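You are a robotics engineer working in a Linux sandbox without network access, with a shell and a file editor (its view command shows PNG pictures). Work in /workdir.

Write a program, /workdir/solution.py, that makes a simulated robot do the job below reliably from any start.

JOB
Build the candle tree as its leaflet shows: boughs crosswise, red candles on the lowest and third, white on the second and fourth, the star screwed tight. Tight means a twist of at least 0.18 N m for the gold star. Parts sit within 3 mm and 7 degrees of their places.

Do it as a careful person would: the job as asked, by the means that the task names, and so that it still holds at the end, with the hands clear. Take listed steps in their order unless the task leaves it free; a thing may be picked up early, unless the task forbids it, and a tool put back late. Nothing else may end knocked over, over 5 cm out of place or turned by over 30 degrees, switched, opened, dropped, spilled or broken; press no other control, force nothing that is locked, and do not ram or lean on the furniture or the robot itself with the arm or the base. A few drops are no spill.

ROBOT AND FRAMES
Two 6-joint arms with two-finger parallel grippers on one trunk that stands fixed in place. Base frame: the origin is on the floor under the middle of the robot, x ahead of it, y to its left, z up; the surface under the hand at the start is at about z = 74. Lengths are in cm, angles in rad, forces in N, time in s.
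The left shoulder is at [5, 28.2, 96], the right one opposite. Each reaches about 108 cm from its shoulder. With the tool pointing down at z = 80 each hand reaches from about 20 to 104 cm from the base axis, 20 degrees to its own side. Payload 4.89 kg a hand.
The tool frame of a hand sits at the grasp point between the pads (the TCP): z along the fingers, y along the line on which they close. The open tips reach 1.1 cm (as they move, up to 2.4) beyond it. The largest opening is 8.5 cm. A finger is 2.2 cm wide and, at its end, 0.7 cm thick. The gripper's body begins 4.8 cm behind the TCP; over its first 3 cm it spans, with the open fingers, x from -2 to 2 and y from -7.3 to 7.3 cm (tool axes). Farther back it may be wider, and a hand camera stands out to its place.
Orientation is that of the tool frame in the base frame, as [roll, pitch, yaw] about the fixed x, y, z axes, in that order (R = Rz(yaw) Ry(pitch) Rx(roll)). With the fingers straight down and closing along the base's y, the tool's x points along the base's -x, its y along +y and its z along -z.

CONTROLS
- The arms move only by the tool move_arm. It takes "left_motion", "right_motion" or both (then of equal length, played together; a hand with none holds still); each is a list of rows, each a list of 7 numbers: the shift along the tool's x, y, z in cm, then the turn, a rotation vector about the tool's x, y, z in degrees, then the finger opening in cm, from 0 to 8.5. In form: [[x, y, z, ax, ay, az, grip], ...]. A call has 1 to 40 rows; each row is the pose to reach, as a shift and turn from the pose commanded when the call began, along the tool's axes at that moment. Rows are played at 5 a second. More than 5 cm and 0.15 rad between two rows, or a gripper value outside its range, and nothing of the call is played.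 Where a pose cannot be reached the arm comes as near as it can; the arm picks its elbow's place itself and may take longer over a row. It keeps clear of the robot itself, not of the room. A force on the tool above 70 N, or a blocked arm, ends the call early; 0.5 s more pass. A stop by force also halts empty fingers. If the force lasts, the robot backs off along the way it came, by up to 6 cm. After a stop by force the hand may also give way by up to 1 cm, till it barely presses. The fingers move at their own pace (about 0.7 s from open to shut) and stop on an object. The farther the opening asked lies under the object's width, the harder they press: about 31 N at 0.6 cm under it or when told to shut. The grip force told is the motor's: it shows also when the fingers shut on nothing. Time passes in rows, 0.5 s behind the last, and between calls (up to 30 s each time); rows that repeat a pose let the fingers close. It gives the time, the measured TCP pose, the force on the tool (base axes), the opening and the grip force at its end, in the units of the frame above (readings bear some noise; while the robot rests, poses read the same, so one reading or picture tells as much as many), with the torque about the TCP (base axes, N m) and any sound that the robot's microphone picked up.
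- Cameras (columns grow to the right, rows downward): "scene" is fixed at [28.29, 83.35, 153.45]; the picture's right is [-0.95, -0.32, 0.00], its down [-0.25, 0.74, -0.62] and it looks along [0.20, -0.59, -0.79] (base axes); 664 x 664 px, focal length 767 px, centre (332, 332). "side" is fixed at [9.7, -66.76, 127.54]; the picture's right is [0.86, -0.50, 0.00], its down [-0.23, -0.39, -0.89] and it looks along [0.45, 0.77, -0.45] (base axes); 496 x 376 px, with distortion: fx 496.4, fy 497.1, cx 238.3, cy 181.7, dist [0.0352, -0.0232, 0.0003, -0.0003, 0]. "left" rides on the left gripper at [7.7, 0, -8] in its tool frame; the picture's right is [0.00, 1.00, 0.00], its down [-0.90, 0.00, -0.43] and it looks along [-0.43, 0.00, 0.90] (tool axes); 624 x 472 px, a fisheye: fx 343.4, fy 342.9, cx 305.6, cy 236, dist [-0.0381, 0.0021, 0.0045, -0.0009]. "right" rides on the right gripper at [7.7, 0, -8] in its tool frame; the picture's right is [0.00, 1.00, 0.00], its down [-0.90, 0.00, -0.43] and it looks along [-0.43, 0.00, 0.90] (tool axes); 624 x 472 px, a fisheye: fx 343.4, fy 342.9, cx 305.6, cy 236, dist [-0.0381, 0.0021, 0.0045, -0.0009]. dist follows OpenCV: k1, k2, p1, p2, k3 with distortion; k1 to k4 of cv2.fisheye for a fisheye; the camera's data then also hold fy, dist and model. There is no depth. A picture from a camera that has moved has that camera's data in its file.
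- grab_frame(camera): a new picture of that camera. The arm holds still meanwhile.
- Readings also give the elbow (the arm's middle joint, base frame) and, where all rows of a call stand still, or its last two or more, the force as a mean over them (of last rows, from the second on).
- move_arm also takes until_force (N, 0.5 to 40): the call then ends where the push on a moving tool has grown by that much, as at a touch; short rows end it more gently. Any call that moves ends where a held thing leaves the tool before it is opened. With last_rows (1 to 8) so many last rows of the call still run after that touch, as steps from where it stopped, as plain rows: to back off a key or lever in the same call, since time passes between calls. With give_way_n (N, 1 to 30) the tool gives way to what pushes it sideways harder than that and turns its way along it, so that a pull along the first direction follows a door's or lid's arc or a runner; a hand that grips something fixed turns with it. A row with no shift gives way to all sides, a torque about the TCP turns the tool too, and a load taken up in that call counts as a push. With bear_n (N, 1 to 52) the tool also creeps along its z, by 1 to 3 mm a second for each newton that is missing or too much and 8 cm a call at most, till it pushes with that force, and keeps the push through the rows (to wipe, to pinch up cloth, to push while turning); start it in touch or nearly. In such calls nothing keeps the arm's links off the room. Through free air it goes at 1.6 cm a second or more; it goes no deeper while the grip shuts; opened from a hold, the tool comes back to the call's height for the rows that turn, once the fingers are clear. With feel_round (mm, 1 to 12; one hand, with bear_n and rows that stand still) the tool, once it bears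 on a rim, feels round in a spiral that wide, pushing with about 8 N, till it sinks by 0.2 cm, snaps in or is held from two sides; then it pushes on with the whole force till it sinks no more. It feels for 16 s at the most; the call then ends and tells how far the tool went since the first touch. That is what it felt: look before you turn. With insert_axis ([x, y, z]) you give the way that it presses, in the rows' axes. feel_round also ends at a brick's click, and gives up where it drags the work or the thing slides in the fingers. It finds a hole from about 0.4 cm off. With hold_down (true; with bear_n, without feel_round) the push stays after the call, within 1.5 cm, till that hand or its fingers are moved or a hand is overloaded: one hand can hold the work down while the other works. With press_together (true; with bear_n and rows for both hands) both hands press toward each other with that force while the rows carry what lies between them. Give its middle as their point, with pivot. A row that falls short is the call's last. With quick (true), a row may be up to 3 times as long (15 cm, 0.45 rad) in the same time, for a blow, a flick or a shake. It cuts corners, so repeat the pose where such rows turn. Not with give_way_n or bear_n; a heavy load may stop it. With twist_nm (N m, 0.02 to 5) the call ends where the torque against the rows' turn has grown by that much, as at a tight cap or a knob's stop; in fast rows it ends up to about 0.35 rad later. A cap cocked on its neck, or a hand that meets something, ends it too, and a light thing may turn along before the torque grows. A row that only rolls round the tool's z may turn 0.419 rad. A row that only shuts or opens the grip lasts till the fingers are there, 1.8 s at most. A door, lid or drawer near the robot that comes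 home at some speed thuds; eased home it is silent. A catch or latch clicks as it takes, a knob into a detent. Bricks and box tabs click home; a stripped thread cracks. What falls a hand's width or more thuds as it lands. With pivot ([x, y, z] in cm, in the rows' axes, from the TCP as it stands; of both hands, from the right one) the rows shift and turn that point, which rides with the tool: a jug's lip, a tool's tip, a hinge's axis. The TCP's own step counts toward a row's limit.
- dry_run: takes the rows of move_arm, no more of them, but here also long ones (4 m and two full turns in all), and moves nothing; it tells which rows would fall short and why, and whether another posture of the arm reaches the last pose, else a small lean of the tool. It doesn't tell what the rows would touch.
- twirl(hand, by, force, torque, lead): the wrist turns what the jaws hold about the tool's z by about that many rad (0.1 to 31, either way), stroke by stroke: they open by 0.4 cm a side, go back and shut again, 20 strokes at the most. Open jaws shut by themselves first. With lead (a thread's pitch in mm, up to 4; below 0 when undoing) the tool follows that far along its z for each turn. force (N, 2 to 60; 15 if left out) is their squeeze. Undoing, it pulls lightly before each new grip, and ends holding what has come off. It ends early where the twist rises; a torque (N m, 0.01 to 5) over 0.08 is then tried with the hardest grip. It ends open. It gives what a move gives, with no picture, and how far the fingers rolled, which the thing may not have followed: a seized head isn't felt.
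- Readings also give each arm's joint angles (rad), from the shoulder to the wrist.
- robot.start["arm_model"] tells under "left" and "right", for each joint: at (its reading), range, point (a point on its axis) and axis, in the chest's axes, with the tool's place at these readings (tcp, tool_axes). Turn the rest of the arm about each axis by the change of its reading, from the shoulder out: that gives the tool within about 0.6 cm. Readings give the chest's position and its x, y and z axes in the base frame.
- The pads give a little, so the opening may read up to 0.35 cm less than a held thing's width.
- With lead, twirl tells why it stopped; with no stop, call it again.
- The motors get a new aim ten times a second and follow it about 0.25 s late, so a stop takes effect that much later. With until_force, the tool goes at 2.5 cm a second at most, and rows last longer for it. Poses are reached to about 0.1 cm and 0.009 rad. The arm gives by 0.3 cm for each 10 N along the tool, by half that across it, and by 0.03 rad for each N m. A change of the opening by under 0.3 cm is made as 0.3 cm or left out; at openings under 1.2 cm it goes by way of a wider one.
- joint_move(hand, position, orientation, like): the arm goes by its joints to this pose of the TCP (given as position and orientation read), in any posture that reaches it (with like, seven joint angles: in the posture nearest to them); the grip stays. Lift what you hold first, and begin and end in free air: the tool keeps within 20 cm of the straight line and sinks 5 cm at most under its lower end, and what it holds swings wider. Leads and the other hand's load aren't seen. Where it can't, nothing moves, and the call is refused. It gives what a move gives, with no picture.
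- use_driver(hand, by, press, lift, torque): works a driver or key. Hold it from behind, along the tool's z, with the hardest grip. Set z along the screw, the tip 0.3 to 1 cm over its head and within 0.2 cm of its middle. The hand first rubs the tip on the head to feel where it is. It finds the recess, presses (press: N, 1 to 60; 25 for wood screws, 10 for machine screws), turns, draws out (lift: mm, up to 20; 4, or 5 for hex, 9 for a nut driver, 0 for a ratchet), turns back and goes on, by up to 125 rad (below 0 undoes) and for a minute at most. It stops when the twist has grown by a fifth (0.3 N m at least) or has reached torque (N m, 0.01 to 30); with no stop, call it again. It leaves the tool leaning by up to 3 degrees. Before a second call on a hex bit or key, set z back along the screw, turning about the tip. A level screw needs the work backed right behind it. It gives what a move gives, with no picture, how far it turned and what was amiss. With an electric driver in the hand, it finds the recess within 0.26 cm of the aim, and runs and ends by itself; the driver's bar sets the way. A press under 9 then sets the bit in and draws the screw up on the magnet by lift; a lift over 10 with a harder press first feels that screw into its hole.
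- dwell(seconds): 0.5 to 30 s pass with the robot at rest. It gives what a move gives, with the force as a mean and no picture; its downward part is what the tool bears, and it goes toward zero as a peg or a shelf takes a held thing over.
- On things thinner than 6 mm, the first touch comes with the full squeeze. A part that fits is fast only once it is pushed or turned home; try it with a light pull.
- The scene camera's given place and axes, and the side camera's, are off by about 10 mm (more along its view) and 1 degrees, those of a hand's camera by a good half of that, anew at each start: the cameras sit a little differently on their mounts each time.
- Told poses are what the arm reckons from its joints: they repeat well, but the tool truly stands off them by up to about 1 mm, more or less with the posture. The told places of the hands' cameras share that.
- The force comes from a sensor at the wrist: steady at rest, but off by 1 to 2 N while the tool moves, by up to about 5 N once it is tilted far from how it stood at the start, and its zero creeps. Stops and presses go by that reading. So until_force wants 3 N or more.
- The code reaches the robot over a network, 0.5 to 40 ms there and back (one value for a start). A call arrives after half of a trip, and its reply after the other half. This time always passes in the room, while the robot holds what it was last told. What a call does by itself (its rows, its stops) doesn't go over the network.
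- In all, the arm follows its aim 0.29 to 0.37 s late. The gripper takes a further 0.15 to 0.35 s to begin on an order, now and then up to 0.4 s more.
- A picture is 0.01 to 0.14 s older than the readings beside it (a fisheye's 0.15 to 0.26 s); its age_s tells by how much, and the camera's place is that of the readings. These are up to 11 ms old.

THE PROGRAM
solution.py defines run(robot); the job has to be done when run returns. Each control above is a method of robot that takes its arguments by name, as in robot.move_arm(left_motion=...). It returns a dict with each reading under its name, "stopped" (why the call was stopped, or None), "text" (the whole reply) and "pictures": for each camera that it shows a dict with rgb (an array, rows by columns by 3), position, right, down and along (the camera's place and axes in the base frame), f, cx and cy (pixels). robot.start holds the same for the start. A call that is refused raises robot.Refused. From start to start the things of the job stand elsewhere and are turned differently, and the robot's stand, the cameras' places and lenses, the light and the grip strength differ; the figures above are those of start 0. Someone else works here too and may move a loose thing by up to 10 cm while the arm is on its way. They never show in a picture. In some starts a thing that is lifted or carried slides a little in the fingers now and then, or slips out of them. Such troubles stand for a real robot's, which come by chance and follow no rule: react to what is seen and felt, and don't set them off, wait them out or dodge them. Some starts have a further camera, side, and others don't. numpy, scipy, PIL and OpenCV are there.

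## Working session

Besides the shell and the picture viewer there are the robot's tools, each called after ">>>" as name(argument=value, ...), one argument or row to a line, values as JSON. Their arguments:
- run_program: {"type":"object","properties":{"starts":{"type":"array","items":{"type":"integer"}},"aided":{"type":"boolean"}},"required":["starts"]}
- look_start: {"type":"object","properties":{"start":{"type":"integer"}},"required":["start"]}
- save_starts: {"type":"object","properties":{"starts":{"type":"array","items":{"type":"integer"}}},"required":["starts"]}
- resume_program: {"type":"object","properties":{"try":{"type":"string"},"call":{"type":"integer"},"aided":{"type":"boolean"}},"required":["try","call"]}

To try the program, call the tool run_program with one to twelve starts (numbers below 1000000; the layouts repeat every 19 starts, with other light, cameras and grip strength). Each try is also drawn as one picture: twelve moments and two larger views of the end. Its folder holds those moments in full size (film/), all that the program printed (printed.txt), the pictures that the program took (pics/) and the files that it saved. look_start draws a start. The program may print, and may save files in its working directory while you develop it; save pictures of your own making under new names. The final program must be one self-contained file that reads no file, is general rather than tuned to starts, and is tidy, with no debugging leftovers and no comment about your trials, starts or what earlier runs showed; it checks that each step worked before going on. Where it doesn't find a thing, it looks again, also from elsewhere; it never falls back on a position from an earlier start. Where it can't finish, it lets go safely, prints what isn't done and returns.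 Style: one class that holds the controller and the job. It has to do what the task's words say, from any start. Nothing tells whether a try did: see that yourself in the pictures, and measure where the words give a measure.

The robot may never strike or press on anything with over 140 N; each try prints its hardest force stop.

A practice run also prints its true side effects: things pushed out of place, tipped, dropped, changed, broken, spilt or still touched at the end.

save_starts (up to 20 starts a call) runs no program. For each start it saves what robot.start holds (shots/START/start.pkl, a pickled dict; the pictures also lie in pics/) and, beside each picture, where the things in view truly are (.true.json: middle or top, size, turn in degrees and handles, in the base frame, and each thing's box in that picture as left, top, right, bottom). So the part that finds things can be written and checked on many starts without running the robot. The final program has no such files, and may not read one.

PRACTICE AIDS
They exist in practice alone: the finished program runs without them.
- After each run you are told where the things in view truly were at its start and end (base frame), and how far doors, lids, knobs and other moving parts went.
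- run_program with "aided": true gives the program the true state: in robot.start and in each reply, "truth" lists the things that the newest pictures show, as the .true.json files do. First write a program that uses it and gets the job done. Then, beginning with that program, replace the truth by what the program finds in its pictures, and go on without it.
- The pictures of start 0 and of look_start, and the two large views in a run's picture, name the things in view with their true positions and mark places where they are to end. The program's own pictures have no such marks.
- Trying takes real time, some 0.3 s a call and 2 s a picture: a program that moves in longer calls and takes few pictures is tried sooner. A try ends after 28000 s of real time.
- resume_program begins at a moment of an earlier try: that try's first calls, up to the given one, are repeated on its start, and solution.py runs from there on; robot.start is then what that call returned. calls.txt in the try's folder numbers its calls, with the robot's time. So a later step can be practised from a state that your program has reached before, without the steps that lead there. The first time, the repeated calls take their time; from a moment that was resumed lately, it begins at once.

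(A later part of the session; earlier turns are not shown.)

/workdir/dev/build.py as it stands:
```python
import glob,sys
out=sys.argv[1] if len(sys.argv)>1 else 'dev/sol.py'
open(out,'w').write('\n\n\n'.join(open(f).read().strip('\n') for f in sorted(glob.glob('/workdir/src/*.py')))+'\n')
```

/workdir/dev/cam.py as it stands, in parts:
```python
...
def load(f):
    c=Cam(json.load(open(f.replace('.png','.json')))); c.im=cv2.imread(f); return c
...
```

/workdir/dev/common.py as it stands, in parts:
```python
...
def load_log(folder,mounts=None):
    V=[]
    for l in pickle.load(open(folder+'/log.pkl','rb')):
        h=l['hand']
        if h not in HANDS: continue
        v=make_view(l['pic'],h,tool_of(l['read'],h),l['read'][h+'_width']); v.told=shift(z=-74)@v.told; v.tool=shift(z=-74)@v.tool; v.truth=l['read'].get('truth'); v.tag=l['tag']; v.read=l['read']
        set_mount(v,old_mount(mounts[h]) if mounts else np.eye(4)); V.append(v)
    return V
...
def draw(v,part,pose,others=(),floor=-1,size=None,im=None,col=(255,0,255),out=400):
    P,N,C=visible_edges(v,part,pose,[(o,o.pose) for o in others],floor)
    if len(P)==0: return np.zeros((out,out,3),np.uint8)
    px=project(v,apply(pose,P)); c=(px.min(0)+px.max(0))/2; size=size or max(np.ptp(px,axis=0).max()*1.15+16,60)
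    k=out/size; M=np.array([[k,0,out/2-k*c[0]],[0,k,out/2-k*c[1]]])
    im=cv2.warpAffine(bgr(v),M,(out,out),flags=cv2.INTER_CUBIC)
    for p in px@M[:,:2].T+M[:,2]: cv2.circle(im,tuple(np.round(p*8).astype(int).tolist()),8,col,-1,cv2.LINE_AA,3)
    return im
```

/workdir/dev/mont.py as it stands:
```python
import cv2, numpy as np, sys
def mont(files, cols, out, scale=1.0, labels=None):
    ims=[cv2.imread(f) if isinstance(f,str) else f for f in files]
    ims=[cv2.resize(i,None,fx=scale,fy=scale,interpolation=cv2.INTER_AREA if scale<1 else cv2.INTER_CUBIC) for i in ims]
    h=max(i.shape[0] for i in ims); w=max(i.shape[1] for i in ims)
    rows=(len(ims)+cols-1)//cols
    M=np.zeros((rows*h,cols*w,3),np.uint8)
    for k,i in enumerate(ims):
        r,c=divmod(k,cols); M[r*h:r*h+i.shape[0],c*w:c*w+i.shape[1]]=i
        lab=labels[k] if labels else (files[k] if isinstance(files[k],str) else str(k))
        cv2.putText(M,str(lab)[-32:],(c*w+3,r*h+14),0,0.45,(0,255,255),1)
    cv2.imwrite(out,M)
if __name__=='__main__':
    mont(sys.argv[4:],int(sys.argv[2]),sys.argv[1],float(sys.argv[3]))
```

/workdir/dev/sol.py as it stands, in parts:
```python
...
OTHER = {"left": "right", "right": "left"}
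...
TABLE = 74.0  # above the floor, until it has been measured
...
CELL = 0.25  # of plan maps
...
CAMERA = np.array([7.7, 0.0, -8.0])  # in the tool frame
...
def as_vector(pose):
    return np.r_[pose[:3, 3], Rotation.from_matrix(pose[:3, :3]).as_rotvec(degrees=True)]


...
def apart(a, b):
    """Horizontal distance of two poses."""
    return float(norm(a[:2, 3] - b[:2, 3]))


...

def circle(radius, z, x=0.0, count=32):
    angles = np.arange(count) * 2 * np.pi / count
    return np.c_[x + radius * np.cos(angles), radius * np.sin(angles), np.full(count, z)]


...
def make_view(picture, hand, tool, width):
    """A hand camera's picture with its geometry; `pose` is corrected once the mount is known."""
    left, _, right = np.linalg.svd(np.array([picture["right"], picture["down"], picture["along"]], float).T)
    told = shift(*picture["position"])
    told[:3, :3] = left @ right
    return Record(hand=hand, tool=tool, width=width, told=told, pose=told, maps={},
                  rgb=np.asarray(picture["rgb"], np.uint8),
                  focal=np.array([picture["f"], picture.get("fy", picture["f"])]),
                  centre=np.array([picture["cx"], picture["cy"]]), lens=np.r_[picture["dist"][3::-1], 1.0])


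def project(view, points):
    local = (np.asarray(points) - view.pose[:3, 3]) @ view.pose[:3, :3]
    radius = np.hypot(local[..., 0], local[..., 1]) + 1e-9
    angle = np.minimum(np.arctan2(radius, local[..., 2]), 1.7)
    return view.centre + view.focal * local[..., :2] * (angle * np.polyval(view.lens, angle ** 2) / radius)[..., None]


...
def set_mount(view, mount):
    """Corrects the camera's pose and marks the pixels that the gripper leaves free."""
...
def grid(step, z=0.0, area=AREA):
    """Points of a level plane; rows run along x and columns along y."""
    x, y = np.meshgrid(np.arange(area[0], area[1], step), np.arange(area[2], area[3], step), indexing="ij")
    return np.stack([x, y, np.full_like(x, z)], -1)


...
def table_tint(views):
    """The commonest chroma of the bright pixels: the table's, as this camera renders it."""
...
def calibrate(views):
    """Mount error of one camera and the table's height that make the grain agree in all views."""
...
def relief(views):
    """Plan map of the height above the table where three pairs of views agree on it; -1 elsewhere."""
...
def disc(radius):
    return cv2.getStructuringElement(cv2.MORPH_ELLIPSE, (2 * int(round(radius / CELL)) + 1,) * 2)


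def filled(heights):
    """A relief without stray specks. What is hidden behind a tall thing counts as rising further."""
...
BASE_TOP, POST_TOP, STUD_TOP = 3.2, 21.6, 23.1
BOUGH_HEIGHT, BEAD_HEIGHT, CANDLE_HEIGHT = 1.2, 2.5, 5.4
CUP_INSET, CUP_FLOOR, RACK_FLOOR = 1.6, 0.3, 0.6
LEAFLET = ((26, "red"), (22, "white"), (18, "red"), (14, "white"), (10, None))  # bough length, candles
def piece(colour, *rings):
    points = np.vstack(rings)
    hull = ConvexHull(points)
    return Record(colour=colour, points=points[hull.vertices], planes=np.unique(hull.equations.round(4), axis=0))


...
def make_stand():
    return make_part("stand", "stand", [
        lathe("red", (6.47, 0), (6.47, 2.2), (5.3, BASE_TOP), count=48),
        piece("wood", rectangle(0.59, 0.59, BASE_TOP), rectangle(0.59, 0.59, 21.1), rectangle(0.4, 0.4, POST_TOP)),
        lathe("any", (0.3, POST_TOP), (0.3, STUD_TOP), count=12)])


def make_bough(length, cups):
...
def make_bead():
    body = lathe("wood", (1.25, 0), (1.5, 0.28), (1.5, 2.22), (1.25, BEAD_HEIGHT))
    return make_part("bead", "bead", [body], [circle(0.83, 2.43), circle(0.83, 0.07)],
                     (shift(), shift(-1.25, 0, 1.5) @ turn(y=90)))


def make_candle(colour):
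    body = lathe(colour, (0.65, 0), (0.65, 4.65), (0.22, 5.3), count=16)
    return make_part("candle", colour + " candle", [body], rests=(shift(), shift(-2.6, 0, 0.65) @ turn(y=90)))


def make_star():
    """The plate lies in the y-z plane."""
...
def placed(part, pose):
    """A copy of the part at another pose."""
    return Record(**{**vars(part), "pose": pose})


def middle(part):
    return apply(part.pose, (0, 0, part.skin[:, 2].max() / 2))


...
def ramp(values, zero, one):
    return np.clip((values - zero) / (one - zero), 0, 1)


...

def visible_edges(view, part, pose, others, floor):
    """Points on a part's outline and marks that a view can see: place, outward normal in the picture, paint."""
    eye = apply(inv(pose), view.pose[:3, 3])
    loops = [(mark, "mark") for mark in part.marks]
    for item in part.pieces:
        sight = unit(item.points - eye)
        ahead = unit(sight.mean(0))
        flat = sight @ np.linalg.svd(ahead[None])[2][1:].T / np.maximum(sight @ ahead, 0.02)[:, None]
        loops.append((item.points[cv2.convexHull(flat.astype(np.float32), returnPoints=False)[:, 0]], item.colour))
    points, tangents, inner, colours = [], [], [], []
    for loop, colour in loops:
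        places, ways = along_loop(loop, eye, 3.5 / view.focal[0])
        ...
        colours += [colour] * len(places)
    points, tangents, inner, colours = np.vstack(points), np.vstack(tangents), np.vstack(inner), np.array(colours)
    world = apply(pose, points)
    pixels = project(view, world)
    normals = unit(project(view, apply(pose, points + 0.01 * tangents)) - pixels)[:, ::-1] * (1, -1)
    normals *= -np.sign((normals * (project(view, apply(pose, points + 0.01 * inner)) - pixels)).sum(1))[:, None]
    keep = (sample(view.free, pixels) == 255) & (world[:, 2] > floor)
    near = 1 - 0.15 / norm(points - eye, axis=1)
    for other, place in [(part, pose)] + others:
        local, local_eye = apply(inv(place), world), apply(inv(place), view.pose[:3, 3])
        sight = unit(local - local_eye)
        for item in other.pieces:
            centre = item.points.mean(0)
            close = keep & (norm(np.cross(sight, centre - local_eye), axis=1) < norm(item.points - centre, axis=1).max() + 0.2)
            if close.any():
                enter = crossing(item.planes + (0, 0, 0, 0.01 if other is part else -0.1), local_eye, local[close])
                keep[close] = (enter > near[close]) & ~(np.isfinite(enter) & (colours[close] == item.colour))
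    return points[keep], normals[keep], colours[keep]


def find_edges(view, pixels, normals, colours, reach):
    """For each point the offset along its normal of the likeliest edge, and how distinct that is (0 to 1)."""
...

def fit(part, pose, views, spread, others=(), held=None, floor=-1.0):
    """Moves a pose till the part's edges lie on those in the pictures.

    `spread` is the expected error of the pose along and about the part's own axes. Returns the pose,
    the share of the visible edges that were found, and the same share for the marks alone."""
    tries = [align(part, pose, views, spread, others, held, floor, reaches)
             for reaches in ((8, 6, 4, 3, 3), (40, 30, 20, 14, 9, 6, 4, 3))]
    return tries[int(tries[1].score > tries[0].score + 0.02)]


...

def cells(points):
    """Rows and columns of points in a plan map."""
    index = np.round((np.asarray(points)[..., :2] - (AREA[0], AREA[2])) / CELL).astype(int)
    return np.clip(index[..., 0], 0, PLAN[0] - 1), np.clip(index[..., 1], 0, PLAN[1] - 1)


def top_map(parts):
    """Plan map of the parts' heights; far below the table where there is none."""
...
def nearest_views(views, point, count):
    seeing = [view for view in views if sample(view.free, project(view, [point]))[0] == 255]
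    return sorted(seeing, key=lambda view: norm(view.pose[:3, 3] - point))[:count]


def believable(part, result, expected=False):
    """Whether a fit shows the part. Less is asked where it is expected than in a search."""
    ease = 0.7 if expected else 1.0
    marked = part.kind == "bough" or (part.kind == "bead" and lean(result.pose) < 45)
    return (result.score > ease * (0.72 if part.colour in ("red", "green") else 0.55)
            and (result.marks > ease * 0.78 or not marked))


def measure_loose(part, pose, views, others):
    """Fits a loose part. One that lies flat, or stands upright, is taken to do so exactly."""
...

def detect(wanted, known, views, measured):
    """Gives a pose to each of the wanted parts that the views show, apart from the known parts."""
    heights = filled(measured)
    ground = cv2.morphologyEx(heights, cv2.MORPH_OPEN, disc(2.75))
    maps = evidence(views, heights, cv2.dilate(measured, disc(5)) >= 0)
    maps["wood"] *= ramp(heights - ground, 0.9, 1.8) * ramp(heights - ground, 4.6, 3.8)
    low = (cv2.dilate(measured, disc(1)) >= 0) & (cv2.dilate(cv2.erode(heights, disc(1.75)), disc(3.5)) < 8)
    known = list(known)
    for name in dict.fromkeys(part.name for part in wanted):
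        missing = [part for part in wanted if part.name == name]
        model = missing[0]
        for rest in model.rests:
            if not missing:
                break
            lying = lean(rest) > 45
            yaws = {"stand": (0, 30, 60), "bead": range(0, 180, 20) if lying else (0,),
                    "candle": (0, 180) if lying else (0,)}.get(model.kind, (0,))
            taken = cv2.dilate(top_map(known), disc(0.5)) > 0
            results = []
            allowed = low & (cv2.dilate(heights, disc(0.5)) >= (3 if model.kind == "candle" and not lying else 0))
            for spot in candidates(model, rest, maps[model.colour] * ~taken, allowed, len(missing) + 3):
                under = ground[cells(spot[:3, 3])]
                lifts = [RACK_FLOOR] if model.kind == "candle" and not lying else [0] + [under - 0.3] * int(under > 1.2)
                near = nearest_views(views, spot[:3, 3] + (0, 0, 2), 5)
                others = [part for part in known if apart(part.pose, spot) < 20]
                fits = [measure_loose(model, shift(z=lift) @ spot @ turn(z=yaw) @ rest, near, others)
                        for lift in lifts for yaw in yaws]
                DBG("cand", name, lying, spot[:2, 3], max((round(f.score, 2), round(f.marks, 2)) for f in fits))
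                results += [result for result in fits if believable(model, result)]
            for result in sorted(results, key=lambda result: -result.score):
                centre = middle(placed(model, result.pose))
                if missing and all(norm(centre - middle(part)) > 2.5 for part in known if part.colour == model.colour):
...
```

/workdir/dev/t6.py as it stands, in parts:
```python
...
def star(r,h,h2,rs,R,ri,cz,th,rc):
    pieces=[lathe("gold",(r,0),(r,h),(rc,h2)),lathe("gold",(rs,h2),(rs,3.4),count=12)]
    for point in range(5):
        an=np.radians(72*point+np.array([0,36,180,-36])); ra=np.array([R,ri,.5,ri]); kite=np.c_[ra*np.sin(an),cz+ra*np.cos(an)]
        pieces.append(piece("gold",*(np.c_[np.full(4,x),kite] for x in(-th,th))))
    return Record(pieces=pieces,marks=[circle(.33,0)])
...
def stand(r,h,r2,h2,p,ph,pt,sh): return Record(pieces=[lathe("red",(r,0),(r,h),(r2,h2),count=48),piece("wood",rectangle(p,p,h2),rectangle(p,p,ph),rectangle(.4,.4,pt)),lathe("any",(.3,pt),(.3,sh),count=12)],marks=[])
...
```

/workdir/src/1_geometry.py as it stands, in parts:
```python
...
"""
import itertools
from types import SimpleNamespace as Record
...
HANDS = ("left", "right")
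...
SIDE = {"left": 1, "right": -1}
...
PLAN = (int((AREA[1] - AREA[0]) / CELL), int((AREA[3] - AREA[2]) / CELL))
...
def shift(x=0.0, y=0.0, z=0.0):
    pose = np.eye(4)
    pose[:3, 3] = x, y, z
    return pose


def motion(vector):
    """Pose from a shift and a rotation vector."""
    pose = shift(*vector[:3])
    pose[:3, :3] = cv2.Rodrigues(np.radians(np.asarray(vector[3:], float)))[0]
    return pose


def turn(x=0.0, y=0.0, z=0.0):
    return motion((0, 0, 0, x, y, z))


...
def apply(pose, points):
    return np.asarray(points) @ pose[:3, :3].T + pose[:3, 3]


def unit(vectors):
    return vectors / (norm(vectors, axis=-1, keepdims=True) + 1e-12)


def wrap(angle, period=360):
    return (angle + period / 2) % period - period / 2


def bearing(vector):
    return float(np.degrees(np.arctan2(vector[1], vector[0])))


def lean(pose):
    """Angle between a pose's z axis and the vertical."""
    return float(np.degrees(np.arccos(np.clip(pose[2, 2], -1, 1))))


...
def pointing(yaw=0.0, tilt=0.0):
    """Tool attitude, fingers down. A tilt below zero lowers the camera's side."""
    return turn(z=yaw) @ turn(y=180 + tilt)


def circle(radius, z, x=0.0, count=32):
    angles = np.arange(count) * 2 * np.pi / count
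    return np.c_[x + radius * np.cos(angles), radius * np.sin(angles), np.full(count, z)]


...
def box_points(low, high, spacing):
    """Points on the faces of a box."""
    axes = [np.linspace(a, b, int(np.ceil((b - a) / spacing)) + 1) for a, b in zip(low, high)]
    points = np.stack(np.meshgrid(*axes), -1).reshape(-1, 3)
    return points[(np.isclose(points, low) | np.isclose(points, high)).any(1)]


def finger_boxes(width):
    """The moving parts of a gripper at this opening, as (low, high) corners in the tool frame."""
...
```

```bash
cd /workdir && cat > src/5_plan.py <<'E'
# ---------------------------------------------------------------- reach, clearance and grasps

MARGINS = (0.0, 0.25, 0.5, 0.75, 1.25, 2.0, 3.0)
LINK_RADIUS = 7.0
BODY = np.vstack([box_points((6.2, -1.7, -11.5), (9.9, 1.7, -8.2), 0.6), box_points((2, -1.5, -12), (7, 1.5, -9.5), 0.8),
                  box_points((-5.6, -2.2, -12), (-2, 2.2, -8.4), 0.6), circle(2.8, -8.3)]
                 + [circle(4.0, z) for z in np.arange(-19, -8, 1.0)])


def arm_geometry(model, chest):
    """The lengths and offsets of an arm, from the robot's own model of it."""
    points, side = np.array(model["point"]), np.array(model["axis"][1])
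    lateral = (points - points[0]) @ side
    flat = points - np.outer(lateral, side)
    return Record(base=apply(chest, points[0]), forearm_offset=lateral[3], wrist_offset=lateral[5],
                  upper=norm(flat[3] - flat[1]), fore=norm(flat[4] - flat[3]),
                  link=abs((points[6] - points[5]) @ model["axis"][5]),
                  hand=(model["tcp"] - points[5]) @ model["tool_axes"][2])


def posture(arm, tool):
    """How an arm stands, elbow up, for a pose of its tool, and how awkward that is (infinite if impossible)."""
    axis = tool[:3, 2]
    wrist = tool[:3, 3] - arm.hand * axis
    radius = max(norm((wrist - arm.base)[:2]), 15.0)
    heading = bearing(wrist - arm.base) - np.degrees(np.arcsin(arm.wrist_offset / radius))
    ahead, side, up = turn(z=heading)[:3, :3].T
    link = unit(np.cross(axis, side))
    knuckle = wrist - arm.link * link
    out, rise = (knuckle - arm.base) @ ahead, (knuckle - arm.base) @ up
    stretch = np.hypot(out, rise)
    roll = np.degrees(np.arctan2(np.cross(link, tool[:3, 0]) @ axis, -link @ tool[:3, 0]))
    slope = np.arctan2(rise, out) + np.arccos(np.clip(
        (stretch ** 2 + arm.upper ** 2 - arm.fore ** 2) / (2 * stretch * arm.upper), -1, 1))
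    elbow = arm.base + arm.forearm_offset * side + arm.upper * (np.cos(slope) * ahead + np.sin(slope) * up)
    joints = [wrist + 5 * axis, wrist, knuckle, knuckle + (arm.forearm_offset - arm.wrist_offset) * side, elbow]
    spare = min((stretch - 18) / 10, (arm.upper + arm.fore - 1.5 - stretch) / 6, (169 - abs(roll)) / 10,
                (0.9 - abs(axis @ side)) / 0.1)
    return Record(twist=heading + roll, strain=np.inf if spare < 0 or out < 10 else max(0.0, 1 - spare),
                  links=np.vstack([np.linspace(a, b, 5) for a, b in zip(joints, joints[1:])]))


def between(arm, start, goal, step, step_angle):
    """Poses on the way from one to another. The tool rolls the way round that the wrist allows."""
    ends = []
    for pose in (start, goal):
        swing = unit(np.cross((0, 0, -1), pose[:3, 2])) * (180 - lean(pose))
        twist, near = bearing(-(turn(*-swing) @ pose)[:, 0]), posture(arm, pose).twist
        ends.append(np.r_[pose[:3, 3], swing, near + wrap(twist - near)])
    change = ends[1] - ends[0]
    count = int(max(norm(change[:3]) / step, (norm(change[3:6]) + abs(change[6])) / step_angle)) + 1
    return [motion(state[:6]) @ pointing(state[6]) for state in np.linspace(*ends, count + 1)[1:]]


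@functools.lru_cache(maxsize=None)
def hand_points(width):
    """Points on the fingers, and on the rest of the hand."""
    boxes = finger_boxes(width)
    return (np.vstack([box_points(*box, 0.4) for box in boxes[:4]]),
            np.vstack([box_points(*box, 0.7) for box in boxes[4:]] + [BODY]))


def obstacle_maps(clutter, parts):
    """Plan maps of the height of all things, widened by each of the margins and by an arm's thickness."""
    heights = np.maximum(clutter, top_map(parts))
    maps = [cv2.dilate(heights, disc(margin)) for margin in MARGINS]
    return np.stack(maps + [cv2.dilate(maps[-1], disc(LINK_RADIUS - MARGINS[-1]))], -1)


def gap(maps, points, headroom):
    """The widest margin that the points keep from all things; below zero if they touch one."""
    clear = (points[:, 2:] - maps[cells(points)][:, :-1]).min(0) > 0.05 + headroom * np.array(MARGINS)
    return MARGINS[clear.sum() - 1] if clear[0] else -1.0


def hazard(arm, tool, width, maps):
    """Cost of a pose of the tool: zero in the open, infinite if it is out of reach or touches something."""
    stance = posture(arm, tool)
    if stance.strain == np.inf:
        return np.inf
    fingers, rest = (apply(tool, points) for points in hand_points(round(width, 1)))
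    if (fingers[:, 2].min() < 0.08 or rest[:, 2].min() < 1
            or (stance.links[:, 2] - LINK_RADIUS < np.maximum(maps[cells(stance.links)][:, -1], 0)).any()):
        return np.inf
    finger_gap, rest_gap = gap(maps, fingers, 0), gap(maps, rest, 0.6)
    if finger_gap < 0 or rest_gap < 0.5:
        return np.inf
    return stance.strain + 0.6 / (0.25 + min(finger_gap, 1.25)) - 0.4 + 1.5 / rest_gap - 0.5


def twins(part):
    """Changes of pose that leave a part looking the same."""
    spins = [turn(z=yaw) for yaw in range(0, 360, 15 if part.kind in ("bead", "candle") else 180)]
    return spins + [shift(z=BEAD_HEIGHT) @ turn(x=180) @ spin for spin in spins if part.kind == "bead"]


def grasps(part, purpose):
    """Ways to hold a part, to "mount" it, to "pass" it to the other hand or only to "shift" it on the table.

    Boughs and beads are held aslant, so that the hand can follow them down beside the post."""
    if part.kind == "bough":
        width, ways = 3.0, [(cost, shift(-back, 0, 2.9) @ pointing(0, -tilt)) for cost, back, tilt in (
            (0, 0, 0), (0.1, 2.6, 30), (0.4, 1.5, 36), (0.6, 4.4, 21), (1.6, 6.2, 10)) if back < part.length / 2]
    elif part.kind == "bead":
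        width, ways = 3.0, [(tilt / 200, shift(z=1.35) @ pointing(0, -tilt) @ shift(z=-depth))
                            for tilt, depth in ((0, 1.5), (20, 1.7), (38, 1.88))]
        ways += [(0, shift(z=1.25) @ pointing(0, 90) @ shift(z=-1.4))] * (purpose == "shift")
    elif part.kind == "candle":
        width, ways = 1.3, [(abs(tilt) / 20, shift(z=4.1) @ pointing(0, tilt) @ shift(z=-1.3)) for tilt in (0, -22, 22)]
        if purpose != "mount" and lean(part.pose) > 45:
            ways = [(0, shift(z=1.1) @ pointing(0, 90) @ turn(z=flip) @ shift(z=-1.95)) for flip in (0, 180)]
    elif purpose == "mount" or lean(part.pose) < 45:
        width, ways = 1.0, [(0, shift(z=5.5) @ pointing(90))]
    else:
        width, ways = 2.7, [(0, shift(z=0.5) @ turn(y=83.3) @ turn(z=flip) @ shift(z=-1.4)) for flip in (0, 180)]
    return [Record(cost=cost + extra, tool=tool, width=width, opening=width + room)
            for cost, tool in ways for room, extra in ((1.6, 0), (0.8, 0.5))]


def grasp_options(arm, part, pose, grasp, maps, changes):
    """The part's twin poses at which this grasp is possible, cheapest first, as (cost, pose)."""
    options = []
    for change in changes:
        tool = pose @ change @ grasp.tool
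        if lean(tool) > 118 and abs(tool[2, 1]) < 0.3:
            cost = hazard(arm, tool, grasp.opening, maps)
            if cost < np.inf:
                options.append((cost + abs(bearing(-tool[:, 0])) / 600 + 3 * abs(tool[2, 1]), pose @ change))
    return sorted(options, key=lambda option: option[0])
E
sed -i 's/^import itertools/import functools\nimport itertools/' src/1_geometry.py
cat > dev/t8.py <<'E'
from common import *
S=pickle.load(open('shots/0/start.pkl','rb'))
ch=shift(*S['chest position'])@shift(z=-74)
A={h:arm_geometry(S['arm_model'][h],ch) for h in HANDS}; print(A)
V=load_log('runs/003_start0')+load_log('runs/005_start0')
for v in V[::3]:
    p=posture(A[v.hand],v.tool); q=np.degrees(v.read[v.hand+'_joint angles'])
    print(v.hand,round(p.twist),round(SIDE[v.hand]*(q[6]-q[0])),round(p.strain,2),p.links[-1]+(0,0,74)-v.read[v.hand+'_elbow'])
st=placed(make_stand(),shift(50,10)@turn(z=20)); t=time.time(); M=obstacle_maps(np.full(PLAN,-99,np.float32),[st]); print(time.time()-t,[len(x) for x in hand_points(4.6)])
for k in range(5):
  for part,z in((make_bough(26-4*k,1),3.2),(make_bead(),4.4)):
    t=time.time(); print(k,part.name,[(lambda o: round(o[0][0]+g.cost,2) if o else None)(grasp_options(A['left'],part,st.pose@shift(z=z+3.7*k),g,M,twins(part))) for g in grasps(part,'mount')],round(time.time()-t,2))
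E
python dev/t8.py | sed 's/np.float64//g'
```

```text
{'left': namespace(base=array([ 6.01, 41.98, 21.99]), forearm_offset=(-0.6974799999999973), wrist_offset=(-13.399532000000002), upper=(42.50127412304865), fore=(39.197061397919036), link=(9.999410999999998), hand=(24.207081)), 'right': namespace(base=array([  6.01, -42.02,  21.99]), forearm_offset=(0.6966579999999983), wrist_offset=(13.396116999999998), upper=(42.49925198058628), fore=(39.20499580716697), link=(10.005043), hand=(24.205875999999996))}
left 1 1 0.0 [-0.04  0.01  0.01]
left 0 0 0.0 [-0.03  0.03 -0.03]
left 60 60 0.0 [ 0.01 -0.   -0.01]
left -32 -32 0.0 [ 0.    0.03 -0.01]
left -30 -30 0.0 [0.05 0.02 0.01]
left -8 -8 0.0 [-0.04 -0.04  0.02]
left -8 -8 0.0 [0.03 0.03 0.03]
right 1 1 0.0 [ 0.02  0.03 -0.01]
right -153 -153 inf [ 0.03 -0.03 -0.04]
right 70 70 0.0 [-0.02 -0.07 -0.05]
right 120 120 0.0 [ 0.01 -0.    0.02]
right 87 87 inf [ 0.04 -0.06 -0.04]
left 90 90 0.0 [-0.06 -0.03 -0.07]
right 132 132 0.0 [-0.    0.01  0.01]
left 6 6 0.0 [0.04 0.03 0.02]
right 89 89 0.0 [-0.01 -0.03 -0.05]
left 0 0 0.0 [ 0.04 -0.05  0.01]
right 82 82 0.0 [-0.03 -0.06 -0.03]
left 153 153 inf [-0.    0.02  0.01]
0.02366328239440918 [536, 1958]
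0 26 cm bough [None, None, (0.83), (1.53), (1.93), (2.63), (1.33), (1.83), (2.33), (2.83)] 0.01
0 bead [None, None, None, None, (0.9), (2.4)] 0.05
1 22 cm bough [None, None, (0.83), (1.53), (1.93), (2.63), (1.33), (1.83), (2.33), (2.83)] 0.01
1 bead [None, None, None, None, (0.9), (2.4)] 0.06
2 18 cm bough [None, None, (0.83), (1.53), (1.13), (1.83), (1.33), (1.83), (2.33), (2.83)] 0.01
2 bead [None, None, None, None, (0.9), (2.4)] 0.06
3 14 cm bough [None, None, (0.38), (1.53), (1.13), (1.83), (0.63), (1.13), (1.63), (2.13)] 0.01
3 bead [None, None, None, None, (0.9), (1.61)] 0.06
4 10 cm bough [(0.73), (1.43), (0.38), (1.08), (0.68), (1.83), (0.63), (1.13)] 0.01
4 bead [(0.37), (1.41), (0.81), (1.51), (0.45), (1.6)] 0.07
```

```bash
cd /workdir && python - <<'E'
s=open('src/4_fit.py').read()
a=s.index('def fit(');b=s.index('def cells(')
s=s[:a]+'''def fit(part, pose, views, spread, others=(), floor=-1.0, pivot=shift()):
    """Moves a pose till the part's edges lie on those in the pictures.

    `spread` is the expected error along and about the axes of `pivot`, a frame on the part. Gives the
    pose, the share of the visible edges that were found, and the same share for the marks alone."""
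    tries = [align(part, pose, views, spread, others, floor, pivot, reaches)
             for reaches in ((8, 6, 4, 3, 3), (40, 30, 20, 14, 9, 6, 4, 3))]
    DBG("fit", part, pose, views, tries[int(tries[1].score > tries[0].score + 0.02)], others, floor)
    return tries[int(tries[1].score > tries[0].score + 0.02)]


def align(part, pose, views, spread, others, floor, pivot, reaches):
    def moved(change):
        return pose @ pivot @ motion(change) @ inv(pivot)

    spread = np.r_[spread, 0.7]  # the last unknown is a common widening of the outline, in pixels
    state = np.zeros(7)
    for reach in reaches:
        change = (state * spread)[:6]
        now, nudged = moved(change), [moved(change + step) for step in 0.01 * np.eye(6)]
        slopes, offsets, distinct, marked = [], [], [], []
        for view in views:
            hiding = list(others) + [load for load in view.loads if load.skin is not part.skin]
            points, normals, colours = visible_edges(view, placed(part, now), hiding, floor)
            if len(points) < 6:
                continue
            pixels = project(view, apply(now, points))
            offset, weight = find_edges(view, pixels, normals, colours, reach)
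            columns = [((project(view, apply(near, points)) - pixels) * normals).sum(1) / 0.01 for near in nudged]
            slopes.append(np.stack(columns + [colours != "mark"], 1) * spread)
            offsets.append(offset - slopes[-1][:, 6] * state[6])
            distinct.append(weight)
            marked.append(colours == "mark")
        if sum(map(len, offsets)) < 12:
            return Record(pose=pose, score=0.0, marks=0.0)
        slopes, offsets, distinct, marked = map(np.concatenate, (slopes, offsets, distinct, marked))
        step = np.zeros(7)
        for scale in reach * np.array([1.0, 0.5, 0.25, 0.2]):
            weights = distinct / (1 + ((offsets - slopes @ step) / scale) ** 2) / 3
            step = np.linalg.solve(slopes.T * weights @ slopes + np.eye(7), slopes.T * weights @ offsets - state)
        state += step
    found = distinct * ramp(abs(offsets - slopes @ step), 2.0, 1.0)
    return Record(pose=moved((state * spread)[:6]), score=found.mean(),
                  marks=found[marked].mean() if marked.any() else 0.0)


'''+s[b:]
s=s.replace('def visible_edges(view, part, pose, others, floor):','def visible_edges(view, part, others, floor):').replace('''    eye = apply(inv(pose), view.pose[:3, 3])
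    loops''','''    pose = part.pose
    eye = apply(inv(pose), view.pose[:3, 3])
    loops''').replace('''    for other, place in [(part, pose)] + others:
        local, local_eye = apply(inv(place), world), apply(inv(place), view.pose[:3, 3])''','''    for other in [part] + others:
        local, local_eye = apply(inv(other.pose), world), apply(inv(other.pose), view.pose[:3, 3])''').replace('''            centre = item.points.mean(0)
            close = keep & (norm(np.cross(sight, centre - local_eye), axis=1) < norm(item.points - centre, axis=1).max() + 0.2)
''','''            toward = item.centre - local_eye
            close = keep & (toward @ toward - (sight @ toward) ** 2 < (item.radius + 0.2) ** 2)
''')
s=s.replace('''def detect(wanted, known, views, measured):
    """Gives a pose to each of the wanted parts that the views show, apart from the known parts."""
''','''def read_scene(views):
    """What a set of views from above shows: relief, paints, and where low things such as parts may be."""
    measured = relief(views)
''').replace('''disc(3.5)) < 8)
    known = list(known)''','''disc(3.5)) < 8)
    return Record(views=views, measured=measured, peaks=cv2.dilate(heights, disc(0.5)), ground=ground, maps=maps,
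                  low=low)


def detect(wanted, known, scene):
    """Gives a pose to each of the wanted parts that the scene shows, apart from the known parts."""
    known = list(known)''').replace('allowed = low & (cv2.dilate(heights, disc(0.5)) >=','allowed = scene.low & (scene.peaks >=').replace('rest, maps[model.colour] * ~taken','rest, scene.maps[model.colour] * ~taken').replace('under = ground[','under = scene.ground[').replace('near = nearest_views(views, spot','near = nearest_views(scene.views, spot')
s=s.replace('(0.72 if part.colour in ("red", "green") else 0.55)','(0.72 if part.colour in ("red", "green") and part.kind != "stand" else 0.55)')
open('src/4_fit.py','w').write(s)
s=open('src/3_parts.py').read()
s=s.replace('''    return Record(colour=colour, points=points[hull.vertices], planes=np.unique(hull.equations.round(4), axis=0))''','''    return Record(colour=colour, points=points[hull.vertices], planes=np.unique(hull.equations.round(4), axis=0),
                  centre=points.mean(0), radius=norm(points - points.mean(0), axis=1).max())''')
open('src/3_parts.py','w').write(s)
s=open('src/1_geometry.py').read()
s=s.replace('maps={},','maps={}, loads=[],')
s=s.replace('''def circle(''','''def at_height(pose, height):
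    return shift(z=height - pose[2, 3]) @ pose


def circle(''',1)
open('src/1_geometry.py','w').write(s)
s=open('dev/common.py').read()
s=s.replace("visible_edges(v,part,pose,[(o,o.pose) for o in others],floor)","visible_edges(v,placed(part,pose),list(others),floor)")
open('dev/common.py','w').write(s)
E
cat > src/6_job.py <<'E'
# ---------------------------------------------------------------- the robot at work

class TreeBuilder:
    """The controller and the job. A step that goes amiss raises RuntimeError and is then tried again."""

    def __init__(self, robot):
        self.robot = robot
        self.reading = robot.start
        chest = shift(*self.reading["chest position"]) @ shift(z=-TABLE)
        chest[:3, :3] = np.transpose(self.reading["chest axes"])
        self.arms = {hand: arm_geometry(robot.start["arm_model"][hand], chest) for hand in HANDS}
        self.table = dict.fromkeys(HANDS, TABLE)
        self.mount = dict.fromkeys(HANDS, shift())
        self.tint = dict.fromkeys(HANDS)
        self.held = dict.fromkeys(HANDS)
        self.aim = {hand: self.pose(hand) for hand in HANDS}
        self.opening = {hand: min(8.5, self.reading[hand + "_width"]) for hand in HANDS}
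        self.relief = np.full(PLAN, -1, np.float32)
        self.clutter = np.full(PLAN, -99, np.float32)
        self.stand = make_stand()
        self.tree = [self.stand]
        self.post_measured = False
        self.loose = ([make_bough(length, candles) for length, candles in LEAFLET] + [make_star()]
                      + [make_candle(candles) for _, candles in LEAFLET * 2 if candles]
                      + [make_bead() for _ in LEAFLET])

    # ---- moving

    def pose(self, hand):
        pose = shift(*self.reading[hand + "_position"]) @ shift(z=-self.table[hand])
        pose[:3, :3] = Rotation.from_euler("xyz", self.reading[hand + "_orientation"]).as_matrix()
        return pose

    def force(self, hand):
        return np.array(self.reading[hand + "_ft_force"])

    def twist(self, hand):
        return self.reading[hand + "_ft_torque"][2]

    def path(self, hand, goals, step, step_angle):
        poses = [self.aim[hand]]
        for goal in goals:
            poses += between(self.arms[hand], poses[-1], goal, step, step_angle)
        return poses[1:]

    def rows(self, hand, poses, opening):
        return {hand + "_motion": [as_vector(inv(self.aim[hand]) @ pose).tolist() + [float(opening)] for pose in poses]}

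    def move(self, hand, *goals, opening=None, step=4.0, step_angle=7.5, **options):
        """Moves through the goals. False if the arm stopped short of the last."""
        if opening is not None:
            self.opening[hand] = opening
        poses = self.path(hand, goals, step, step_angle)
        while poses:
            count = 1
            while count < min(40, len(poses)) and norm(as_vector(inv(self.aim[hand]) @ poses[count])[3:]) < 170:
                count += 1
            self.reading = self.robot.move_arm(**self.rows(hand, poses[:count], self.opening[hand]), **options)
            error = as_vector(inv(poses[count - 1]) @ self.pose(hand))
            scatter = np.repeat((0.06, 0.3), 3)  # a reading may lie this far from what was commanded
            self.aim[hand] = poses[count - 1] @ motion(error - 0.75 * np.clip(error, -scatter, scatter))
            DBG("move", self, hand, poses[count - 1], error, options)
            self.check_grip(hand)
            if self.reading["stopped"] or norm(error[:3]) > 1 or norm(error[3:]) > 4:
                return False
            poses = poses[count:]
        return True

    def go(self, hand, *goals, **options):
        if not self.move(hand, *goals, **options):
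            raise RuntimeError(f"the {hand} hand was stopped on its way")

    def check_grip(self, hand):
        held = self.held[hand]
        if held and (self.reading[hand + "_width"] < held.width / 2 or "left the tool" in str(self.reading["stopped"])):
            self.held[hand] = None
            held.part.pose, held.part.last_seen = None, self.pose(hand)
            raise RuntimeError(f"the {held.part.name} slipped out of the fingers")

    def reachable(self, hand, *goals):
        rows = self.rows(hand, self.path(hand, goals, 30, 50), 4.0)
        return "every row is in reach" in self.robot.dry_run(**rows)["text"]

    def things(self, without=None):
        return [part for part in self.tree + self.loose if part.pose is not None and part is not without]

    def maps(self, without=None):
        return obstacle_maps(self.clutter, self.things(without))

    def roomy(self, hand, tool, maps, margin):
        """Whether the hand, with what it holds, keeps this margin from everything."""
        width, held = round(self.reading[hand + "_width"]), self.held[hand]
        points = np.vstack(hand_points(width) + ((apply(held.inner, held.part.skin[::5]),) if held else ()))
        return hazard(self.arms[hand], tool, width, maps) < np.inf and gap(maps, apply(tool, points), 0.8) >= margin

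    def travel(self, hand, goal, opening=None):
        """Goes up, across and down to the goal. An empty hand crosses above the height of the post."""
        maps, ends = self.maps(), (self.aim[hand], goal)
        lowest = 0 if self.held[hand] or apart(*ends) < 8 else STUD_TOP + 5
        for height in np.arange(max(lowest, min(end[2, 3] for end in ends)), 48, 2.5):
            corners = [at_height(end, max(height, end[2, 3])) for end in ends]
            if all(self.roomy(hand, tool, maps, 2.0) for tool in between(self.arms[hand], *corners, 2, 8)):
                return self.go(hand, *corners, goal, opening=opening, step=3.0 if self.held[hand] else 4.5)
        raise RuntimeError(f"there is no free way for the {hand} hand")

    def park(self, hand):
        place = shift(44, 7 + 55 * SIDE[hand], 38) @ pointing()
        if norm(as_vector(inv(place) @ self.aim[hand])) > 2:
            self.travel(hand, place)

    def lookout(self, hand, tool, rise):
        """A pose above the given one, moved on if there is room, so that the camera looks down on the spot."""
        maps, ahead = self.maps(), -unit(tool[:2, 0])
        poses = [shift(*(ahead * forward), rise) @ tool for forward in (0, 1.5, 3, 4.5, 6)]
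        return (poses[:1] + list(itertools.takewhile(lambda pose: self.roomy(hand, pose, maps, 1.25), poses[1:])))[-1]

    # ---- looking

    def look(self, hand):
        self.reading = self.robot.dwell(seconds=0.5)
        self.check_grip(hand)
        picture = self.robot.grab_frame(camera=hand)["pictures"][hand]
        view = make_view(picture, hand, self.pose(hand), self.reading[hand + "_width"])
        view.told = shift(z=-self.table[hand]) @ view.told
        view.tint = self.tint[hand]
        view.loads = [placed(held.part, self.pose(side) @ held.inner) for side, held in self.held.items() if held]
        set_mount(view, self.mount[hand])
        DBG("look", self, view)
        return view

    def overview(self, hand, stations):
        """Pictures from high above the table; a station is the camera's x and y and the hand's yaw and tilt."""
        self.park(OTHER[hand])
        views = []
        for x, y, yaw, tilt in stations:
            tool = shift(x, y, 42) @ pointing(yaw, tilt) @ shift(*-CAMERA)
            if self.roomy(hand, tool, self.maps(), 2.0):
                self.travel(hand, tool, opening=0)
                views.append(self.look(hand))
        return views

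    def sweep(self, hand, offset=0):
        """An overview of this hand's half of the table."""
        side = SIDE[hand]
        rows = ((39, (49, 35, 21, 7), 0, 10), (52, (1, 14, 28, 42), 85, 12), (65, (49, 35, 21, 7), -60, 0))
        return self.overview(hand, [(x + offset, 13 + side * (y + offset), side * yaw, tilt - 18 * (k == 2))
                                    for x, ys, yaw, tilt in rows for k, y in enumerate(ys)])

    def prepare(self):
        """Surveys the table with both hands and calibrates their cameras on it."""
        for hand in HANDS:
            self.go(hand, at_height(self.aim[hand], 38), opening=0)
        everything = []
        for hand in HANDS:
            views = []
            for offset in (0, -5):
                views += self.sweep(hand, offset)
                self.tint[hand] = table_tint(views)
                for view in views:
                    view.tint = self.tint[hand]
                result = calibrate(views)
                if result:
                    break
            else:
                raise RuntimeError(f"the {hand} camera could not be calibrated")
            self.mount[hand], rise = result
            self.table[hand] += rise
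            self.aim[hand] = shift(z=-rise) @ self.aim[hand]
            DBG("cal", hand, as_vector(self.mount[hand]), rise)
            for view in views:
                view.told, view.tool = shift(z=-rise) @ view.told, shift(z=-rise) @ view.tool
                set_mount(view, self.mount[hand])
            everything += views
        self.take_stock(everything)

    def take_stock(self, views):
        """Brings the places of the parts and the map of all other things up to date."""
        scene = read_scene(views)
        before = self.stand.pose
        for part in [self.stand] + self.loose:
            if part.pose is not None and scene.measured[cells(middle(part))] >= 0:
                result = measure_loose(part, part.pose, nearest_views(views, middle(part), 4), self.things(part))
                if not believable(part, result, expected=True):
                    part.pose, part.last_seen = None, part.pose
                elif part is not self.stand:
                    part.pose = result.pose
        if self.stand.pose is None:
            detect([self.stand], [], scene)
            found, self.post_measured = self.stand.pose, False
            if before is not None:
                self.stand.pose = before
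                if found is not None:
                    self.follow_tree(found @ turn(z=-90 * round(bearing((inv(before) @ found)[:, 0]) / 90)))
        detect(self.missing(), self.things(), scene)

        measured = scene.measured.copy()
        racked = [part for part in self.things() if part.kind == "candle" and abs(part.pose[2, 3] - RACK_FLOOR) < 0.03]
        measured[cv2.dilate(top_map(self.things()), disc(1.5)) > 0] = 0
        measured[cv2.dilate(top_map(racked), disc(1.75)) > 0] = 2
        measured[cv2.dilate(top_map(self.tree[1:]), disc(5)) > 0] = -1
        self.relief = np.where(measured >= 0, measured, self.relief)
        heights = cv2.morphologyEx(filled(self.relief), cv2.MORPH_OPEN, disc(0.75))
        self.clutter = np.where(heights > 1.2, heights, -99).astype(np.float32)
        DBG("stock", self, scene)

    def missing(self):
        return [part for part in self.loose
                if part.pose is None and not any(held and held.part is part for held in self.held.values())]

    def search(self, near=None):
        """Looks again, round a place or over the whole table."""
        free = [hand for hand in HANDS if not self.held[hand]]
        if near is None:
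            self.take_stock([view for hand in free for view in self.sweep(hand, 4)])
        else:
            x, y = np.clip(near[0, 3] - 4, 42, 66), np.clip(near[1, 3], -35, 60)
            hand = max(free, key=lambda hand: SIDE[hand] * (y - 5))
            ring = circle(10, 0, count=6)[:, :2] + (x, y)
            self.take_stock(self.overview(hand, [(*spot, 0, np.clip(spot[0] - near[0, 3] + 12, -5, 25))
                                                 for spot in [(x, y), *ring]]))

    def locate(self, part, views):
        """Measures a loose part from close by."""
        result = measure_loose(part, part.pose, views, self.things(part))
        newest = fit(part, result.pose, views[-1:], (0.1, 0.1, 0.1, 1, 1, 1), self.things(part))
        if not (believable(part, result, expected=True) and newest.score > 0.3):
            part.pose, part.last_seen = None, part.pose
            raise RuntimeError(f"the {part.name} is not where it was")
        part.pose = result.pose

    def follow_tree(self, pose):
        change = pose @ inv(self.stand.pose)
        for part in self.tree:
            part.pose = change @ part.pose

    def locate_tree(self, views, play=0.01):
        result = fit(self.stand, self.stand.pose, views, (0.3, 0.3, 0.005, 0.01, 0.01, play), self.things(self.stand))
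        if not believable(self.stand, result, expected=True):
            self.search(self.stand.pose)
            raise RuntimeError("the stand is not where it was")
        self.follow_tree(shift(*result.pose[:2, 3]) @ turn(z=bearing(result.pose[:, 0])))

    def measure_post(self):
        """Finds how the square post is turned, from right above it, where it shows against the red foot."""
        maps = self.maps()
        options = [(hazard(self.arms[hand], tool, 4, maps) + abs(yaw) / 200, hand, tool)
                   for hand in HANDS if not self.held[hand] for yaw in range(-150, 151, 30)
                   for tool in [shift(*self.stand.pose[:2, 3], STUD_TOP + 13) @ pointing(yaw) @ shift(*-CAMERA)]]
        _, hand, tool = min(options, key=lambda option: option[0])
        self.park(OTHER[hand])
        views = []
        for offset in circle(1.5, 0, count=3):
            self.travel(hand, shift(*offset) @ tool)
            views.append(self.look(hand))
        fits = [fit(self.stand, self.stand.pose @ turn(z=yaw), views, (0.3, 0.3, 0.1, 0.3, 0.3, 10), self.tree[1:])
                for yaw in (0, -15, 15, -30, 30, 45)]
        best = max(fits, key=lambda result: result.score)
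        self.follow_tree(self.stand.pose @ turn(z=wrap(bearing((inv(self.stand.pose) @ best.pose)[:, 0]), 90)))
        self.locate_tree(views[-1:])
        self.post_measured = True
        DBG("post", self)

    def check_held(self, hand, view):
        """Measures how the held part sits in the fingers now; it can slide along them and swivel between them."""
        held = self.held[hand]
        grip = inv(held.inner)
        pivot = shift(*apply(grip, (0, 0, 1.5))) @ turn(z=bearing(grip[:, 1]) - 90)
        swivel = 4 if held.part.kind == "bough" else 1
        result = fit(held.part, view.tool @ held.inner, [view], (0.05, 0.05, 0.2, 0.2, swivel, 0.2), pivot=pivot)
        DBG("held", self, hand, as_vector(inv(view.tool @ held.inner) @ result.pose), result)
        if result.score > 0.4:
            held.inner = inv(view.tool) @ result.pose

    # ---- picking up

    def pick_options(self, part, purpose, maps):
        """All ways to take a loose part, cheapest first."""
        options = [Record(cost=cost + grasp.cost - 0.01 * SIDE[hand] * pose[1, 3], hand=hand, part=part, grasp=grasp,
                          pose=pose)
                   for hand in HANDS for grasp in grasps(part, purpose)
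                   for cost, pose in grasp_options(self.arms[hand], part, part.pose, grasp, maps, twins(part))[:3]]
        return sorted(options, key=lambda option: option.cost)

    def first_reachable(self, plans):
        """The cheapest plan whose poses, and those above them, the robot confirms that it can reach."""
        for plan in sorted(plans, key=lambda plan: plan.cost)[:12]:
            self.park(OTHER[plan.hand])
            stops = [stop for tool in plan.tools for top in [at_height(tool, 30)] for stop in (top, tool, top)]
            if self.reachable(plan.hand, at_height(self.aim[plan.hand], 34), *stops):
                return plan
            DBG("unreachable", plan.hand, [t[:3, 3] for t in plan.tools])
        return None

    def pick(self, plan):
        hand, part, grasp = plan.hand, plan.part, plan.grasp
        part.pose = plan.pose
        self.travel(hand, self.lookout(hand, part.pose @ grasp.tool, 10), opening=grasp.opening)
        views = [self.look(hand)]
        self.locate(part, views)
        self.go(hand, shift(z=10) @ part.pose @ grasp.tool)
        self.descend(hand, shift(z=4) @ part.pose @ grasp.tool)
        views.append(self.look(hand))
        self.locate(part, views)
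        self.descend(hand, shift(z=3) @ part.pose @ grasp.tool, part.pose @ grasp.tool)
        self.close(hand, part, grasp)
        self.move(hand, shift(z=3) @ self.aim[hand], until_force=15)

    def descend(self, hand, *goals):
        """Goes down with a light touch. If something is in the way, backs off and looks at the place again."""
        start = self.aim[hand]
        if not self.move(hand, *goals, step=0.5, until_force=5) and norm((self.aim[hand] - goals[-1])[:3, 3]) > 0.3:
            self.go(hand, at_height(self.aim[hand], start[2, 3] + 3), step=1)
            self.search(goals[-1])
            raise RuntimeError(f"something is in the way of the {hand} hand")

    def close(self, hand, part, grasp):
        self.move(hand, self.aim[hand], self.aim[hand], opening=0)
        if abs(self.reading[hand + "_width"] - grasp.width + 0.1) > 0.4:
            self.move(hand, self.aim[hand], self.aim[hand], opening=grasp.opening)
            part.pose, part.last_seen = None, part.pose
            raise RuntimeError(f"the fingers missed the {part.name}")
        slip = (inv(self.pose(hand)) @ part.pose @ grasp.tool)[:3, 3]
        self.held[hand] = Record(part=part, width=grasp.width, inner=shift(slip[0], 0, slip[2]) @ inv(grasp.tool))
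        DBG("closed", self, hand, part)
        part.pose = None

    def release(self, hand):
        held, self.held[hand] = self.held[hand], None
        held.part.pose = self.pose(hand) @ held.inner
        self.move(hand, self.aim[hand], self.aim[hand], opening=held.width + 1.2)

    def seat_options(self, hand, part, seat, tool, width, maps):
        """The turns of a part in its seat at which the hand, holding it so, has room, cheapest first."""
        changes = [change for change in twins(part) if lean(change) < 1]
        if len(self.tree) == 1:
            changes += [change @ turn(z=90) for change in changes]
        options = []
        for cost, pose in grasp_options(self.arms[hand], part, seat, Record(tool=tool, opening=width + 1.2), maps, changes):
            change = inv(seat) @ pose
            if part.kind == "bough":
                room = gap(maps, apply(pose, part.skin[abs(part.skin[:, 0]) > 4.5]) + (0, 0, 0.2), 0)
                cost += 50 if room < 0 else 1 / (room + 0.25)
            elif part.kind == "candle":
                cost += 0.5 * abs((change @ tool)[1, 1])
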